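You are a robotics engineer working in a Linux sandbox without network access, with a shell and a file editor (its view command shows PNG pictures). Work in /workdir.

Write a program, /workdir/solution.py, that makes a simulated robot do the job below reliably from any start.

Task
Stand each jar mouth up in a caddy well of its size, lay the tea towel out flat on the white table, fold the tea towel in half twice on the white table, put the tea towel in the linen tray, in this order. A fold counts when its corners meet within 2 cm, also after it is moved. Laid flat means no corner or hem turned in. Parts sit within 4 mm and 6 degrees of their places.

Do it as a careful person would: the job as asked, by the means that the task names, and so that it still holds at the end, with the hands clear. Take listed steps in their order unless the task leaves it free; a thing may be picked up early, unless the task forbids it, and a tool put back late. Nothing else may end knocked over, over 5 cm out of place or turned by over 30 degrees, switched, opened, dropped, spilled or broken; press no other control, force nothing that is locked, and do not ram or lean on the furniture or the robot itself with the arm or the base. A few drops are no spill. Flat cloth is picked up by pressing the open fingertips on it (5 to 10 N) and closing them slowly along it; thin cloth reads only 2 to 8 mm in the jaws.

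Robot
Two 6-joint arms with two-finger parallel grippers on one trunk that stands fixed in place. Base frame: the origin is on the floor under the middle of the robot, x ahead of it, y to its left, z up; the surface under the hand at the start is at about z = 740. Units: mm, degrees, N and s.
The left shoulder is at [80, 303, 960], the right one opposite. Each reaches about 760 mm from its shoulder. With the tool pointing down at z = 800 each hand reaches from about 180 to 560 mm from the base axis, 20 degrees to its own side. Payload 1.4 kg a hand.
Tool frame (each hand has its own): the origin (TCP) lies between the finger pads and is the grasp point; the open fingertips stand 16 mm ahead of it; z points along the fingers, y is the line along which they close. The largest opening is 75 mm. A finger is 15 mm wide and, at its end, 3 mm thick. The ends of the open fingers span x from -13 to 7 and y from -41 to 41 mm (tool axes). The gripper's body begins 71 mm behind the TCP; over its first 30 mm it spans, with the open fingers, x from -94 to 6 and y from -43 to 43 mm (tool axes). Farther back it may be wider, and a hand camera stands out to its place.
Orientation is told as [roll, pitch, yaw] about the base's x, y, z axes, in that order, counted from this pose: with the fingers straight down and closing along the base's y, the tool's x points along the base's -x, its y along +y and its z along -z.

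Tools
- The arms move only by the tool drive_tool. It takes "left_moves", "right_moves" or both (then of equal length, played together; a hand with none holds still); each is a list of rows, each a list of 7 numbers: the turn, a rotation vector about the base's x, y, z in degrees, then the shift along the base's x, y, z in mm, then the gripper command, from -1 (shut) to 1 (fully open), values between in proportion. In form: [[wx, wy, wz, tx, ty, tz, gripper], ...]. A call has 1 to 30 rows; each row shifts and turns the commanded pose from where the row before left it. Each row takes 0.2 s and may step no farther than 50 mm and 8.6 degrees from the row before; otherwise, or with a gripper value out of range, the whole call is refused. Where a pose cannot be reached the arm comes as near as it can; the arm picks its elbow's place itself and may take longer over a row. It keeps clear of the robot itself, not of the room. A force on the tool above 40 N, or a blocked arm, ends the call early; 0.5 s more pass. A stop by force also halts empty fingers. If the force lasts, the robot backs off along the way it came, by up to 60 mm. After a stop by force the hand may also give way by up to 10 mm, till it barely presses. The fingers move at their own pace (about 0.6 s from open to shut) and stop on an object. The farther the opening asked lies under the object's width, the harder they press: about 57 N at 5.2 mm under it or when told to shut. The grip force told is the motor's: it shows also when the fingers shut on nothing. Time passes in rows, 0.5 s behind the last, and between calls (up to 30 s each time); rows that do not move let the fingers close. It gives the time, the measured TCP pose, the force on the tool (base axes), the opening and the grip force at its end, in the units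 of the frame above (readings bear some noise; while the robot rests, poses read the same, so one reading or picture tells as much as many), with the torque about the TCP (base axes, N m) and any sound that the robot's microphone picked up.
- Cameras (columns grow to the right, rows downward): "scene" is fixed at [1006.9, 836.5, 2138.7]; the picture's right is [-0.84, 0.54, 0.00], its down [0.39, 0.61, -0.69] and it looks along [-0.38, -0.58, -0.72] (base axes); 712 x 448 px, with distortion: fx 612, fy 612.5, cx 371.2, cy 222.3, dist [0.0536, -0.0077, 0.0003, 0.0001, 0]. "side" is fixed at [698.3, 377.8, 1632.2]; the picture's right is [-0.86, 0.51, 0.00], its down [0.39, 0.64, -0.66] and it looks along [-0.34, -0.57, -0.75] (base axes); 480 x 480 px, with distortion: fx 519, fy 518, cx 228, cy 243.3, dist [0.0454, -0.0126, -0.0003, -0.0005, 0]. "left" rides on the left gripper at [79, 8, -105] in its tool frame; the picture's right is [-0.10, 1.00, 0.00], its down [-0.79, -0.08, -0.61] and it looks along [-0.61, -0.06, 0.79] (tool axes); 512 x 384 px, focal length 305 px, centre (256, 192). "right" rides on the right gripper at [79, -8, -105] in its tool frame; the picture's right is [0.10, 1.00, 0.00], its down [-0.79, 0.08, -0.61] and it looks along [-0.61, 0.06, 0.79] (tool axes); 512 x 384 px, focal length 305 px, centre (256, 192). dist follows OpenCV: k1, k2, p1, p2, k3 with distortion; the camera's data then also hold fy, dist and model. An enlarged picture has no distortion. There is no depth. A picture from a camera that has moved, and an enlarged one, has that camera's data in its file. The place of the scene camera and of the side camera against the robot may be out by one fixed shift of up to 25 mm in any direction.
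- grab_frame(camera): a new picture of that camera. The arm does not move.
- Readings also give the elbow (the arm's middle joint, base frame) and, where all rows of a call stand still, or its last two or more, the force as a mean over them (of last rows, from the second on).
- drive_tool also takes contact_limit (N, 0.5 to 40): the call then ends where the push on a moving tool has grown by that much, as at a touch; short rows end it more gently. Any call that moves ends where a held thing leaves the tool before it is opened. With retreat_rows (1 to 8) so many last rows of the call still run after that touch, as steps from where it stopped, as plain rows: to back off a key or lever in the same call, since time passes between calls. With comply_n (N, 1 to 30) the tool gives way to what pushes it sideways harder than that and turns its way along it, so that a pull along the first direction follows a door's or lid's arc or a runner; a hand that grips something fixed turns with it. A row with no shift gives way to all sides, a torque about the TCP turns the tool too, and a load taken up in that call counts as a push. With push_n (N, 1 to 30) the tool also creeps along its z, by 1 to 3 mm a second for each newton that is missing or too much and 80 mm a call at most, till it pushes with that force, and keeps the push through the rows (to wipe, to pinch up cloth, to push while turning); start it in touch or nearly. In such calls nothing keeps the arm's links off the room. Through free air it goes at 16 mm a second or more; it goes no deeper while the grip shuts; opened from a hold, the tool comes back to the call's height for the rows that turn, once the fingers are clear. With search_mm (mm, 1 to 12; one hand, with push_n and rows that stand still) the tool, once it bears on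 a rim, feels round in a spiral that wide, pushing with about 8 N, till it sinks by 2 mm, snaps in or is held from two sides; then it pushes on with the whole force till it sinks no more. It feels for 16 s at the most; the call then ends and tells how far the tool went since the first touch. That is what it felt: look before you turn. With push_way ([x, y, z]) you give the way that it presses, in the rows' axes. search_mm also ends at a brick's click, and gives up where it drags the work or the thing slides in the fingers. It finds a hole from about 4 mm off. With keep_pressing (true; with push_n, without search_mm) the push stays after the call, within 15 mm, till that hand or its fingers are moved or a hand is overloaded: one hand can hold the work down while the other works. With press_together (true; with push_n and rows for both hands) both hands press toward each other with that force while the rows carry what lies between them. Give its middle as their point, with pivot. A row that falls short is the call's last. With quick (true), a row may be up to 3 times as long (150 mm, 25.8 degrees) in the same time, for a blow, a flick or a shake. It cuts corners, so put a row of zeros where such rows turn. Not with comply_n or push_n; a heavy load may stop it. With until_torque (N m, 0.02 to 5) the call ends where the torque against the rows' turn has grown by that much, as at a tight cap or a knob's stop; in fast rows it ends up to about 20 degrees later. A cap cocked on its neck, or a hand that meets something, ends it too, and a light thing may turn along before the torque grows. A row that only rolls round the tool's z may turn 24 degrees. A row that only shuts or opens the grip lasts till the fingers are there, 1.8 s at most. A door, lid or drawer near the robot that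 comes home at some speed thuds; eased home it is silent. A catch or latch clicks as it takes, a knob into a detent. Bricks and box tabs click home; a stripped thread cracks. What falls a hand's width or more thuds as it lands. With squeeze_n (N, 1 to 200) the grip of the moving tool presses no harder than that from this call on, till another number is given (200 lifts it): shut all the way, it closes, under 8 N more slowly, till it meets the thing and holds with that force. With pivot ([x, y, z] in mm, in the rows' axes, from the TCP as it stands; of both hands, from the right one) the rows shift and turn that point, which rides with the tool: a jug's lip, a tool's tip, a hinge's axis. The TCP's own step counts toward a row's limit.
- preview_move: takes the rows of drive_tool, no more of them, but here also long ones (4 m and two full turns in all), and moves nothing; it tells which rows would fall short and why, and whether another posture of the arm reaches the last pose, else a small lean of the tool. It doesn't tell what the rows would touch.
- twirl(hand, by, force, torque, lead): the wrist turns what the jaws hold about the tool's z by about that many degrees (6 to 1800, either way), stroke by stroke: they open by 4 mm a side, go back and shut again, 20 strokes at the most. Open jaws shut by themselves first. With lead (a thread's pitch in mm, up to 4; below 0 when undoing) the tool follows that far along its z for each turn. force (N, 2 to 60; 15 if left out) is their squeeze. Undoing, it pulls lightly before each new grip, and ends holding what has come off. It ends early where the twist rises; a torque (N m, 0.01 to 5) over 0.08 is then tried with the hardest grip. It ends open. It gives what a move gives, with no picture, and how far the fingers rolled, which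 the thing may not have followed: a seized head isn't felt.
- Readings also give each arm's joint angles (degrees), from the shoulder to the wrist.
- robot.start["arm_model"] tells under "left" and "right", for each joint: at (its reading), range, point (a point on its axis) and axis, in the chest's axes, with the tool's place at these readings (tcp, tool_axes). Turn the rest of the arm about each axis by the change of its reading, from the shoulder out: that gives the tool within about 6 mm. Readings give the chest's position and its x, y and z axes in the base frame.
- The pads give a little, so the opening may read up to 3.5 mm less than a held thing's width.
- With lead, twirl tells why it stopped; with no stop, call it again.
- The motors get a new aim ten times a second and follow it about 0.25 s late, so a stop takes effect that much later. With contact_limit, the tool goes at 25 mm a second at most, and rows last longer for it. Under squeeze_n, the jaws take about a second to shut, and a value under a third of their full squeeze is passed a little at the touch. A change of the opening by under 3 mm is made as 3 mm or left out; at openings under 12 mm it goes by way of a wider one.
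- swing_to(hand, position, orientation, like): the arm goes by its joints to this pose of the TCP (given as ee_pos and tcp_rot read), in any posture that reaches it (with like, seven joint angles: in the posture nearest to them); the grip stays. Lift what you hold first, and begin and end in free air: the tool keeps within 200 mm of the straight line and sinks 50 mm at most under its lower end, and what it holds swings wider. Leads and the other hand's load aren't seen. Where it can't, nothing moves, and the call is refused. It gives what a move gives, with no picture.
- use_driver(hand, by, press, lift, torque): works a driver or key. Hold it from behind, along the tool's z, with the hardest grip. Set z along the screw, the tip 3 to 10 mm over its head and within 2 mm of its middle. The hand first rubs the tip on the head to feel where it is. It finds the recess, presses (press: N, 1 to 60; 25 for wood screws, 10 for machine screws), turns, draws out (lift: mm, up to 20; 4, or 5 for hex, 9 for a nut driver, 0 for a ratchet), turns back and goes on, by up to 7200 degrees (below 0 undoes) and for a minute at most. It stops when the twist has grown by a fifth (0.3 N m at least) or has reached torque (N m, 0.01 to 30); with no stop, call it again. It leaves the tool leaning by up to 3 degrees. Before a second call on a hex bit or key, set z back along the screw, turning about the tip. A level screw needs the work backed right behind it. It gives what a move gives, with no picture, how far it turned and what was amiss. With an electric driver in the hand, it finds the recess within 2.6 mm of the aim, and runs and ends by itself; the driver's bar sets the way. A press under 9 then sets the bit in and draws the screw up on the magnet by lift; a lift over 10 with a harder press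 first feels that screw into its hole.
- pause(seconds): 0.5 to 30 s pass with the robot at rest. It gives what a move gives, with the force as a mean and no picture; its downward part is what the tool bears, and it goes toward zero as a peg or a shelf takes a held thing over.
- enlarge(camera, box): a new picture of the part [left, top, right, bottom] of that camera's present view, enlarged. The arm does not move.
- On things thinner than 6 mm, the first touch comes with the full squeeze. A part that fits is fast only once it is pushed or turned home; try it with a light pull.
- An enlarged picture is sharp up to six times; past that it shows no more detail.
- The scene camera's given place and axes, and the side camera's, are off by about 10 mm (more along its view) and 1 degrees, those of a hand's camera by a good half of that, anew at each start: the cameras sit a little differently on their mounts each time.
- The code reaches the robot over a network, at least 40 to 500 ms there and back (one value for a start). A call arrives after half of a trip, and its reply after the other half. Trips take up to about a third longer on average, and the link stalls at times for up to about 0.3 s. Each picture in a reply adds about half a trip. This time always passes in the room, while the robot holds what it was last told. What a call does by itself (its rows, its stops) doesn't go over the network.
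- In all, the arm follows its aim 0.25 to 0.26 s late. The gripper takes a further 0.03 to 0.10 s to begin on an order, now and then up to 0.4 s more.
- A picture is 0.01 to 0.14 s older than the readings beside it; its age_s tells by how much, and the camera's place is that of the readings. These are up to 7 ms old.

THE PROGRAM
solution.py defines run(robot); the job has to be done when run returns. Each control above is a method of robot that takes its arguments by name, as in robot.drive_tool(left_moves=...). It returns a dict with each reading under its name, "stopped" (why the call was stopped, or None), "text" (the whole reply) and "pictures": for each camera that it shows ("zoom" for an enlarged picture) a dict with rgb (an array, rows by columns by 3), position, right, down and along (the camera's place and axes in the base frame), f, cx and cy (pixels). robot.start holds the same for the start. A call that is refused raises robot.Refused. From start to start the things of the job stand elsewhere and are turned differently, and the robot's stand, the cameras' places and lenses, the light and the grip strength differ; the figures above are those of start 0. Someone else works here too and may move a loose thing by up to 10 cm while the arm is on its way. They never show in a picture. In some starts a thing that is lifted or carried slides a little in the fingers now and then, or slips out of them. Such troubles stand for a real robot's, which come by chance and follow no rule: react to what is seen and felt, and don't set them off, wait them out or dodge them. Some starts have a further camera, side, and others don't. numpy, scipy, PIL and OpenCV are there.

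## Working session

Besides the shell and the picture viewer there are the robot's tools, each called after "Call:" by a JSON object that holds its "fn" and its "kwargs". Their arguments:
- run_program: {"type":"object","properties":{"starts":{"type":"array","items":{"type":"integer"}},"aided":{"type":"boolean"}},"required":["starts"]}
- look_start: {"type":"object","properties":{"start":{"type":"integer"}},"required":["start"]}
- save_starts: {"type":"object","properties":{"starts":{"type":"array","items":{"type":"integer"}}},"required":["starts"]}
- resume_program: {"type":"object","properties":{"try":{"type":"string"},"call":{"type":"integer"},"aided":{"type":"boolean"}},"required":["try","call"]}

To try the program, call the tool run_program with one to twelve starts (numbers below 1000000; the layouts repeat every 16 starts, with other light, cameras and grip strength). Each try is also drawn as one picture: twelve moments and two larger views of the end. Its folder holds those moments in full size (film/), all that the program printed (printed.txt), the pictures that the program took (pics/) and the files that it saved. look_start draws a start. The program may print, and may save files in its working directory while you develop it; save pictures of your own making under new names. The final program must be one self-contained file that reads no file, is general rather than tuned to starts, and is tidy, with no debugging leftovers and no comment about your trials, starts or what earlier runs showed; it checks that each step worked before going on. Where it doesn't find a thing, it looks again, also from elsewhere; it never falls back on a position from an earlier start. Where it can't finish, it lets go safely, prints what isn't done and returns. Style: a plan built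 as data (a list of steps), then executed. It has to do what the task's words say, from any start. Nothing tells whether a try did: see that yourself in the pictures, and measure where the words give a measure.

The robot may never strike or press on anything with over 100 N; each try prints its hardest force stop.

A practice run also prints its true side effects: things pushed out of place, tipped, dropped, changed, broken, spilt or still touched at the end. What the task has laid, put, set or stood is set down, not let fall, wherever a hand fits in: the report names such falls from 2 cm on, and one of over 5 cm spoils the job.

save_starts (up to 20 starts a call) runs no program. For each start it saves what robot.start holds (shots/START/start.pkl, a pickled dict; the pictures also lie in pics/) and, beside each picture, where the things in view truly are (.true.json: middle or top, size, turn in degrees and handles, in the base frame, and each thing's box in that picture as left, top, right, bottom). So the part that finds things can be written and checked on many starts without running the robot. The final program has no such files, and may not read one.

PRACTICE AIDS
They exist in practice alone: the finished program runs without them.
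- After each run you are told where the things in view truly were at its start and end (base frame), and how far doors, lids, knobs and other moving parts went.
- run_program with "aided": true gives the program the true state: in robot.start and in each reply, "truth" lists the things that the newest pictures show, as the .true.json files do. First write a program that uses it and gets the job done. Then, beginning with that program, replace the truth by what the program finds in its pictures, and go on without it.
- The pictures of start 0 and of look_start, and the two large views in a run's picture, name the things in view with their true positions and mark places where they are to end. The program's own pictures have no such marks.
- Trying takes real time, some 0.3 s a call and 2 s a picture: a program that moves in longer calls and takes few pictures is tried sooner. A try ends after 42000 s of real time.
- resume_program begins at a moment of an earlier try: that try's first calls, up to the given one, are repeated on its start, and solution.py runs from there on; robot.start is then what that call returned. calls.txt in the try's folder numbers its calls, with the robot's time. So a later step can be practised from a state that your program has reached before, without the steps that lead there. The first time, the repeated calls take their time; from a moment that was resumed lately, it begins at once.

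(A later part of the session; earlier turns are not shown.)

```bash
cd /workdir; ls; wc -l src/*
```

```text
build.py
dev
pics
runs
shots
solution.py
src
start0
view
   111 src/00_head.py
   196 src/10_arm.py
   144 src/20_rig.py
   144 src/30_view.py
   250 src/35_calib.py
   162 src/40_find.py
   145 src/42_jars_see.py
    99 src/43_close.py
    85 src/45_room.py
   160 src/50_station.py
   178 src/55_survey.py
   119 src/60_jar_plan.py
   252 src/62_jar_move.py
   350 src/70_towel_see.py
   438 src/72_towel_haul.py
   494 src/74_towel_steps.py
    41 src/80_plan.py
  3368 total
```

```bash
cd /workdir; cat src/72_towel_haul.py
```

```text
# ------------------------------------------------------------------------------- hauling the towel

HOVER, NEAR, LOOSE_HOLD = 70.0, 20.0, 20.0
HAND_ANGLES = [np.arange(-75, 76, 15) * DEG, np.arange(-70, 91, 10) * DEG, np.arange(-60, 61, 15) * DEG]
SUBSTEPS, TOP = 6, 4


@dataclass
class Pinch:
    """How the fingers take up cloth and put it down.

    They come down this far open, with their middle `lead` outward of the point at which they meet,
    which lies `depth` inside the cloth. They press with `force`, the outer finger lower by the angle
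    `cant`, and stay open by `bulk` at least when they have caught enough. `strictness` tells how much
    the direction in which they close matters, `firmness` how much their slant does and `within` how
    much the place does. They draw the cloth over the table by `drag` and let go at the height `drop`,
    opening as far as at first or to `parting`.
    """
    opening: float
    lead: float
    strictness: float
    within: float
    drop: float
    depth: float = 35.0
    drag: float = 70.0
    force: float = 4.0
    bulk: float = 1.4
    cant: float = 0.0
    firmness: float = 1.0
    parting: float | None = None


CORNER_PINCH = Pinch(opening=54, lead=27, strictness=3, within=6, drop=28, cant=2.5 * DEG)
TOP_LAYER_PINCH = Pinch(opening=42, lead=0, strictness=3, within=4, drop=25)
MIDDLE_PINCH = Pinch(opening=48, lead=0, strictness=6, within=2.5, drop=13, drag=120, force=7)
DOUBLE_EDGE_PINCH = Pinch(opening=64, lead=32, strictness=6, within=3, drop=20, force=6, bulk=1, cant=3.2 * DEG, firmness=5)
CREASE_PINCH = Pinch(opening=72, lead=0, strictness=12, within=2.5, drop=10, drag=140, force=8, cant=-3 * DEG)
HOOK = Pinch(opening=46, lead=0, strictness=12, within=1.5, drop=14, cant=58 * DEG, firmness=15, parting=14)
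RESTING_TOUCH = Pinch(opening=14, lead=0, strictness=0.1, within=15, drop=0, force=2)
WIDE_TOUCH = Pinch(opening=70, lead=0, strictness=30, within=8, drop=0, force=5, firmness=30)
NUDGE = Pinch(opening=44, lead=0, strictness=40, within=2.5, drop=0, force=12, firmness=30, parting=20)
SCOOP = Pinch(opening=40, lead=0, strictness=12, within=5, drop=16, depth=26, force=2, cant=58 * DEG, firmness=15, parting=22)


@dataclass
class Pull:
    """What one hand does with the towel.

    The fingers meet at the first point of the track, let go at its last point and then move on by
    `sweep`. `outward` is the heading of the line of the fingers that is wanted at each point, and
    `flips` are the ways round that the hand may be. By `mark` its camera checks the first point.
    """
    arm: Arm
    kind: Pinch
    track: np.ndarray
    outward: np.ndarray
    sweep: np.ndarray
    mark: Patch | None = None
    flips: tuple = (0.0, np.pi)
    tilt: np.ndarray | float = 0.0
    roll: np.ndarray | float = 0.0

    def attitude(self, outward, tilt, roll, flip, twist, lean, cant):
        wanted = turn_about(2, outward + np.pi / 2 + twist) @ turn_about(0, self.kind.cant + tilt) @ turn_about(2, flip + roll)
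        return wanted @ turn_about(0, cant) @ attitude(0, lean)


def cheapest_sequence(costs, axes, weight):
    """The cheapest way through one grid of costs after the other; steps cost their square.

    It never moves along the first axis. Returns the cost and the values of the axes on the way.
    """
    totals = [costs[0]]
    for cost in costs[1:]:
        total = totals[-1]
        for index, axis in enumerate(axes[1:], 1):
            steps = weight * (axis[:, None] - axis) ** 2
            total = np.moveaxis((np.moveaxis(total, index, -1)[..., None] + steps).min(axis=-2), -1, index)
        totals.append(total + cost)
    grid = np.stack(np.meshgrid(*axes, indexing="ij"), axis=-1).reshape(-1, len(axes))
    way = [grid[totals[-1].argmin()]]
    for total in totals[-2::-1]:
        steps = np.where(grid[:, 0] == way[0][0], weight * norm(grid - way[0]) ** 2, np.inf)
        way.insert(0, grid[(total.ravel() + steps).argmin()])
    return totals[-1].min(), np.array(way)


class Haul:
    """One or two hands pinch the towel, take it along their tracks and let go of it.

    A hand's path has a station every SUBSTEPS: over the first point of its track, at each point,
    at the end of the sweep and over that.
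    """

    def __init__(self, station, *pulls):
        self.station, self.rig, self.room = station, station.rig, station.room
        self.pulls, self.arms = {pull.arm: pull for pull in pulls}, [pull.arm for pull in pulls]
        self.paths, costs = {}, {}
        for pull in pulls * len(pulls):
            costs[pull.arm], self.paths[pull.arm] = self.steer(pull)
            self.cost = sum(costs.values())
            if self.cost > 1e3 or len(self.paths) == len(pulls) and self.mutual_gap > 20:
                return
        self.cost += 1e3 * (self.mutual_gap < 8)

    def gap(self, arm, joints, other, index):
        return gap_between(arm, joints, other, self.paths[other][index], [self.pulls[a].kind.opening for a in (arm, other)])

    @property
    def mutual_gap(self):
        arm, other = self.arms[0], self.arms[-1]
        return np.inf if arm is other else self.gap(arm, self.paths[arm], other, slice(None)).min()

    def steer(self, pull):
        """The cost and the joint path of the best attitudes of a hand along its track."""
        arm, other, kind = pull.arm, self.rig.other(pull.arm), pull.kind
        spot, beyond = pull.track[0] + kind.lead * heading(pull.outward[0]), pull.track[-1] + pull.sweep
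        tips = np.vstack([spot + HOVER * UP, spot, pull.track[1:], beyond, beyond + HOVER * UP])
        wanted = np.pad(np.column_stack(np.broadcast_arrays(pull.outward, pull.tilt, pull.roll)), ((1, 2), (0, 0)), mode="edge")
        axes, costs = [np.array(pull.flips), *HAND_ANGLES], []
        flip, twist, lean, cant = np.meshgrid(*axes, indexing="ij")
        for index, tip in enumerate(tips):
            joints = arm.reach_tip(tip, pull.attitude(*wanted[index], flip, twist, lean, cant))
            margin = 6 + 2 * arm.slack(joints) / DEG
            usable = (margin > 6) & ((index != 1) | (cant == 0))
            for opening in np.linspace(kind.opening, 0, 4 if index == 1 else 1):
                margin[usable] = np.minimum(margin[usable], self.room.clearance(arm, joints[usable], opening) - 4)
            usable &= margin > 0
            if not usable.any():
                return np.inf, None
            if other in self.paths:
                gaps = self.gap(arm, joints[usable], other, index * SUBSTEPS)
                margin[usable] = np.minimum(margin[usable], np.maximum(gaps - 14, (gaps - 14) / 6))
            posture = kind.strictness * twist ** 2 + kind.firmness * (cant ** 2 + 0.3 * lean ** 2)
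            posture *= 3 if index in (1, len(tips) - 3) else 0.3
            costs.append(np.where(usable, 3 * np.exp(-np.maximum(margin, -20) / 7) + posture, 1e4))
        cost, angles = cheapest_sequence(costs, axes, 2.0)
        stations = np.arange(len(tips)) * SUBSTEPS
        steps = resample(np.column_stack([tips, wanted, angles]), stations, np.arange(stations[-1] + 1))
        path = arm.reach_tip(steps[:, :3], pull.attitude(*steps[:, 3:].T))
        is_sound = (arm.slack(path).min() > -2.5 * DEG and abs(np.diff(path, axis=0)).max() < 20 * DEG
                    and self.room.clearance(arm, path, kind.opening).min() > 2)
        return cost + 1e3 * (not is_sound), path

    def posture(self, arm, station, shift=0.0):
        """An arm's posture at a station of its path, with the hand shifted."""
        return arm.shift_tip(self.paths[arm][station * SUBSTEPS - (station < 0)], shift)

    @property
    def turn(self):
        """The angle by which the haul turns the towel."""
        one, *others = self.pulls.values()
        headings = bearing(one.track - others[0].track) if others else one.outward
        return headings[-1] - headings[0]

    @property
    def lay(self):
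        """The way in which the haul lays the towel down."""
        track = self.pulls[self.arms[-1]].track
        return unit(at_height(track[-1] - track[-3], 0.0))

    def hover(self, arms):
        for arm in arms:
            arm.opening = self.pulls[arm].kind.opening
            self.station.travel(arm, self.paths[arm][0], rest=2)

    def sight(self, arm):
        """How far the cloth lies beside where a hand expects it, as far as its camera can tell."""
        mark = self.pulls[arm].mark
        if not mark:
            return np.zeros(3)
        view = self.station.look(self.station.cameras[arm.name])
        findings = [replace(mark, corner=mark.corner + rise * UP).locate(view) for rise in range(-9, 10, 3)]
        match, shift = max(findings, key=lambda finding: finding[0])
        return shift * (match > 0.6)

    def shift(self, arm, shift, first=0):
        self.paths[arm][first:] = arm.shift_tip(self.paths[arm][first:], shift)

    def approach(self, towel):
        station = self.station
        station.park(*[arm for arm in station.arms if arm not in self.arms] or self.arms[1:])
        self.hover(self.arms)
        if any(map(towel.has_moved, station.watch(surroundings(towel.outline, 60)))):
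            raise Trouble("the tea towel has been moved")
        for arm in self.arms:
            self.shift(arm, self.sight(arm))

    def press(self, arms, force):
        """Presses open fingertips on their spots; those that come down beside them try again."""
        shifts = {arm: np.zeros(3) for arm in arms}
        for attempt in range(4):
            self.rig.follow({arm: straight(arm, arm.joints, self.posture(arm, 1, shift + NEAR * UP))
                             for arm, shift in shifts.items()}, speed=0.4, rest=0)
            self.rig.follow({arm: [self.posture(arm, 1, shift - 3 * UP)] for arm, shift in shifts.items()},
                            speed=0.15, press=force, rest=2)
            misses = {arm: at_height(arm.tip - arm.tip_at(self.posture(arm, 1)), 0.0) for arm in shifts}
            shifts = {arm: shifts[arm] - 0.8 * miss for arm, miss in misses.items()
                      if norm(miss) > self.pulls[arm].kind.within + attempt}
            if not shifts:
                return

    def shut(self, aims, opening=0.0):
        """Closes jaws at some aims, going on when the gathering cloth is taken for a slip."""
        for _ in range(3):
            with suppress(Slip):
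                self.rig.send({arm: [aim] * 2 for arm, aim in aims.items()}, [opening] * 2)
                return

    def clamp(self, arm, posture, share):
        """Shuts a hand that lies on its side, lowering it by a share of its opening towards the lower finger."""
        across = arm.pose[1][:, 1]
        with suppress(Slip):
            self.rig.follow({arm: [arm.shift_tip(posture, -share * arm.opening * np.sign(across[2]) * across)]}, speed=0.15, opening=4.0)
        self.shut({arm: arm.aim})

    def lift(self, arms, height):
        with suppress(Slip):
            self.rig.follow({arm: [arm.shift_tip(arm.joints, height * UP)] for arm in arms}, rest=2)

    def gather(self, arms, kind):
        """Closes pressed fingers slowly along the cloth, keeping up the push."""
        aims = {}
        for arm in arms:
            tool = arm.pose[1]
            line = at_height(tool[:, 1], 0.0) * (tool[:, 1] @ heading(self.pulls[arm].outward[0]))
            canted = arm.reach_tip(arm.tip, tilted(0.6 * kind.cant * line) @ tool)
            aims[arm] = arm.aim + np.outer(np.linspace(0.3, 1, 5), arm.shift_tip(canted, -kind.lead * line) - arm.joints)
        with suppress(Slip):
            self.rig.send(aims, np.linspace(kind.opening, LOOSE_HOLD, 5))
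        for opening in (LOOSE_HOLD, 0.0):
            self.shut({arm: aim[-1] for arm, aim in aims.items()}, opening)

    def pinch(self, arms):
        """Takes up the cloth, trying again and harder where the fingers catch too little."""
        kind = self.pulls[arms[0]].kind
        for attempt in range(4):
            self.press(arms, kind.force + 1.5 * attempt)
            self.gather(arms, kind)
            self.lift(arms, 10)
            arms = [arm for arm in arms if arm.width < kind.bulk]
            if not arms:
                return
            self.rig.follow({arm: [self.posture(arm, 1, NEAR * UP)] for arm in arms}, speed=0.3)
            self.rig.set_jaws(dict.fromkeys(arms, kind.opening))
        raise Trouble("the fingers do not catch the towel")

    def advance(self, first, last, speed=0.6):
        """Follows a part of the paths; cloth that slips from one hand in the air is still laid down by the other."""
        parts = {arm: path[first:last + 1] for arm, path in self.paths.items()}
        try:
            self.rig.follow(parts, speed, rest=2)
        except Slip:
            reached = first + sum(norm(part - arm.joints) for arm, part in parts.items()).argmin()
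            if reached < 2.5 * SUBSTEPS:
                raise
            self.advance(reached, last, speed)

    def span(self, index):
        return norm(np.subtract(*(arm.tip_at(path[index]) for arm, path in self.paths.items())))

    def stretch(self, first, last):
        """Parts the hands along their paths till the cloth holds them back, and keeps them that far apart."""
        one, two = self.arms
        steps = int(np.clip(np.ceil((self.span(last) - self.span(first)) / 25), 1, last - first))
        for index in np.linspace(first, last, steps + 1)[1:].round().astype(int):
            self.advance(index, index, speed=0.3)
            if self.span(index) - norm(one.tip - two.tip) > 22:
                break
        inward = unit(two.tip - one.tip) * max(self.span(last) - norm(one.tip - two.tip), 0) / 2
        self.shift(one, inward, last)
        self.shift(two, -inward, last)

    def carry(self):
        first, top = 2 * SUBSTEPS, (TOP + 1) * SUBSTEPS
        if len(self.arms) == 2:
            self.advance(first, top)
            first = top + SUBSTEPS
            self.stretch(top, first)
        self.advance(first, -2 * SUBSTEPS - 1)
        self.rig.settle({arm: self.posture(arm, -2) for arm in self.arms}, within=6, tries=1)

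    def release(self, arms):
        self.rig.set_jaws({arm: self.pulls[arm].kind.parting or self.pulls[arm].kind.opening for arm in arms})
        self.rig.follow({arm: self.paths[arm][-2 * SUBSTEPS:] for arm in arms}, speed=0.35)

    def rise(self):
        """Takes the fingertips straight up off the cloth."""
        with suppress(Slip):
            self.rig.follow({arm: arm.shift_tip(np.tile(arm.joints, (3, 1)), np.outer([15, 40, HOVER], UP))
                             for arm in self.arms}, speed=0.4)

    def run(self, towel):
        self.approach(towel)
        self.pinch(self.arms)
        self.carry()
        self.release(self.arms)


class Spreading(Haul):
    """How far the hands can part shows only in the air, so the lay is planned anew there."""

    def refitted(self, pull, last):
        """A pull along the hand's present path, but lower if the hands are as far apart as on a long hem."""
        track, top, floor = pull.track.copy(), pull.track[TOP, 2], pull.track[-1, 2]
        track[TOP + 1:] = pull.arm.tip_at(self.paths[pull.arm][last:-2 * SUBSTEPS:SUBSTEPS])
        if self.span(last) + 2 * pull.kind.depth > (TOWEL_WIDTH + TOWEL_LENGTH) / 2:
            track[TOP + 1:, 2] -= (track[TOP + 1:, 2] - floor) * (top - TABLE_Z - TOWEL_WIDTH) / (top - floor)
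        return replace(pull, track=track)

    def stretch(self, first, last):
        parted = {arm: path.copy() for arm, path in self.paths.items()}
        super().stretch(first, last)
        anew = Haul(self.station, *(self.refitted(pull, last) for pull in self.pulls.values()))
        if anew.cost < 1e3 and all(abs(path[last] - arm.joints).max() < 60 * DEG for arm, path in anew.paths.items()):
            self.paths = anew.paths
        elif self.mutual_gap < 8:
            self.paths = parted
            self.rig.set_jaws({self.arms[0]: CORNER_PINCH.opening})


class Hooking(Haul):
    """The second hand lifts the open side of the towel, so that the first can put a finger under all layers,
    run it along the edge and shut on it there."""

    def run(self, towel):
        hook, helper = self.arms
        self.approach(towel)
        self.pinch([helper])
        for first, last, speed in ((2, 3, 0.4), (3, 6, 0.2)):
            self.advance(first * SUBSTEPS, last * SUBSTEPS, speed)
            self.rig.settle({hook: self.posture(hook, last)}, within=HOOK.within, tries=3)
        self.clamp(hook, self.posture(hook, 6), 0.3)
        self.rig.follow({helper: self.paths[helper][6 * SUBSTEPS:-2 * SUBSTEPS]}, speed=0.3)
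        self.release([helper])
        if hook.width < HOOK.bulk:
            raise Trouble("the finger does not get under the towel")


class Doubling(Haul):
    """Lifts the halved towel by its middle line. A pinch at its open side would take the top layer alone,
    so the first hand hooks it there; the second then pinches the crease."""

    def __init__(self, station, hook, pinch, hooking):
        super().__init__(station, hook, pinch)
        self.hooking, self.cost = hooking, self.cost + hooking.cost

    def gather(self, arms, kind):
        """The stiff crease is pushed up into an arch, and that is gripped clear of the table."""
        (arm,) = arms
        with suppress(Slip):
            self.rig.send({arm: [arm.aim] * 5}, np.linspace(kind.opening, kind.opening / 2, 5))
        raised = arm.shift_tip(arm.joints, 10 * UP)
        with suppress(Slip):
            self.rig.follow({arm: [(arm.joints + raised) / 2]})
            self.rig.settle({arm: raised}, within=3, tries=3)
        self.shut({arm: arm.aim})

    def run(self, towel):
        hook, helper = self.arms
        self.station.park(helper)
        self.hover([hook])
        self.hooking.shift(hook, self.sight(hook))
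        self.hooking.run(towel)
        self.hover([helper])
        self.shift(helper, self.sight(helper))
        self.pinch([helper])
        self.carry()
        self.release([hook])
        self.release([helper])


class Towing(Haul):
    """The hand lies on its side, runs its lower finger over the table under the second crease and draws the towel by that.

    It goes on forward as it shuts, or the upper finger would rake the top layer towards the crease.
    """

    def run(self, towel):
        (arm,) = self.arms
        self.approach(towel)
        self.press([arm], SCOOP.force)
        self.rig.follow({arm: self.paths[arm][SUBSTEPS:2 * SUBSTEPS + 1]}, speed=0.12, press=SCOOP.force, rest=2, sliding=True)
        self.clamp(arm, arm.shift_tip(arm.joints, -SCOOP.depth * heading(self.pulls[arm].outward[0])), 0.45)
        if arm.width < SCOOP.bulk:
            raise Trouble("the finger does not get under the towel")
        self.advance(3 * SUBSTEPS, -2 * SUBSTEPS - 1, speed=0.4)
        self.rig.settle({arm: self.posture(arm, -2)}, within=4, tries=2)
        self.release([arm])


class Slide(Haul):
    """Fingertips that rest on the towel move all its layers over the table together."""

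    def run(self, towel):
        force = self.pulls[self.arms[0]].kind.force
        self.approach(towel)
        self.press(self.arms, force)
        self.rig.follow({arm: path[SUBSTEPS:-2 * SUBSTEPS] for arm, path in self.paths.items()},
                        speed=0.4, press=force, rest=2, sliding=True)
        self.rise()


class Nudge(Haul):
    """One finger pins the layers that stick out, while the other draws the uppermost one towards it."""

    def run(self, towel):
        (arm,) = self.arms
        self.approach(towel)
        self.press([arm], NUDGE.force)
        with suppress(Slip):
            self.rig.send({arm: [arm.aim] * 4}, np.linspace(arm.opening, NUDGE.parting, 5)[1:])
        self.rise()


@dataclass
class Option:
    """A haul that is not worked out yet, with a rough cost."""
    cost: float
    pulls: list
    make: Callable = Haul

    def __lt__(self, other):
        return self.cost < other.cost


def best_haul(station, options, enough=5):
    """The best of the first few options that the arms can carry out."""
    found = []
    for option in sorted(options):
        haul = option.make(station, *option.pulls)
        if haul.cost < 1e3:
            found.append((option.cost + haul.cost, haul))
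        if len(found) == enough:
            break
    return min(found, key=lambda pair: pair[0], default=(0, None))[1]
```

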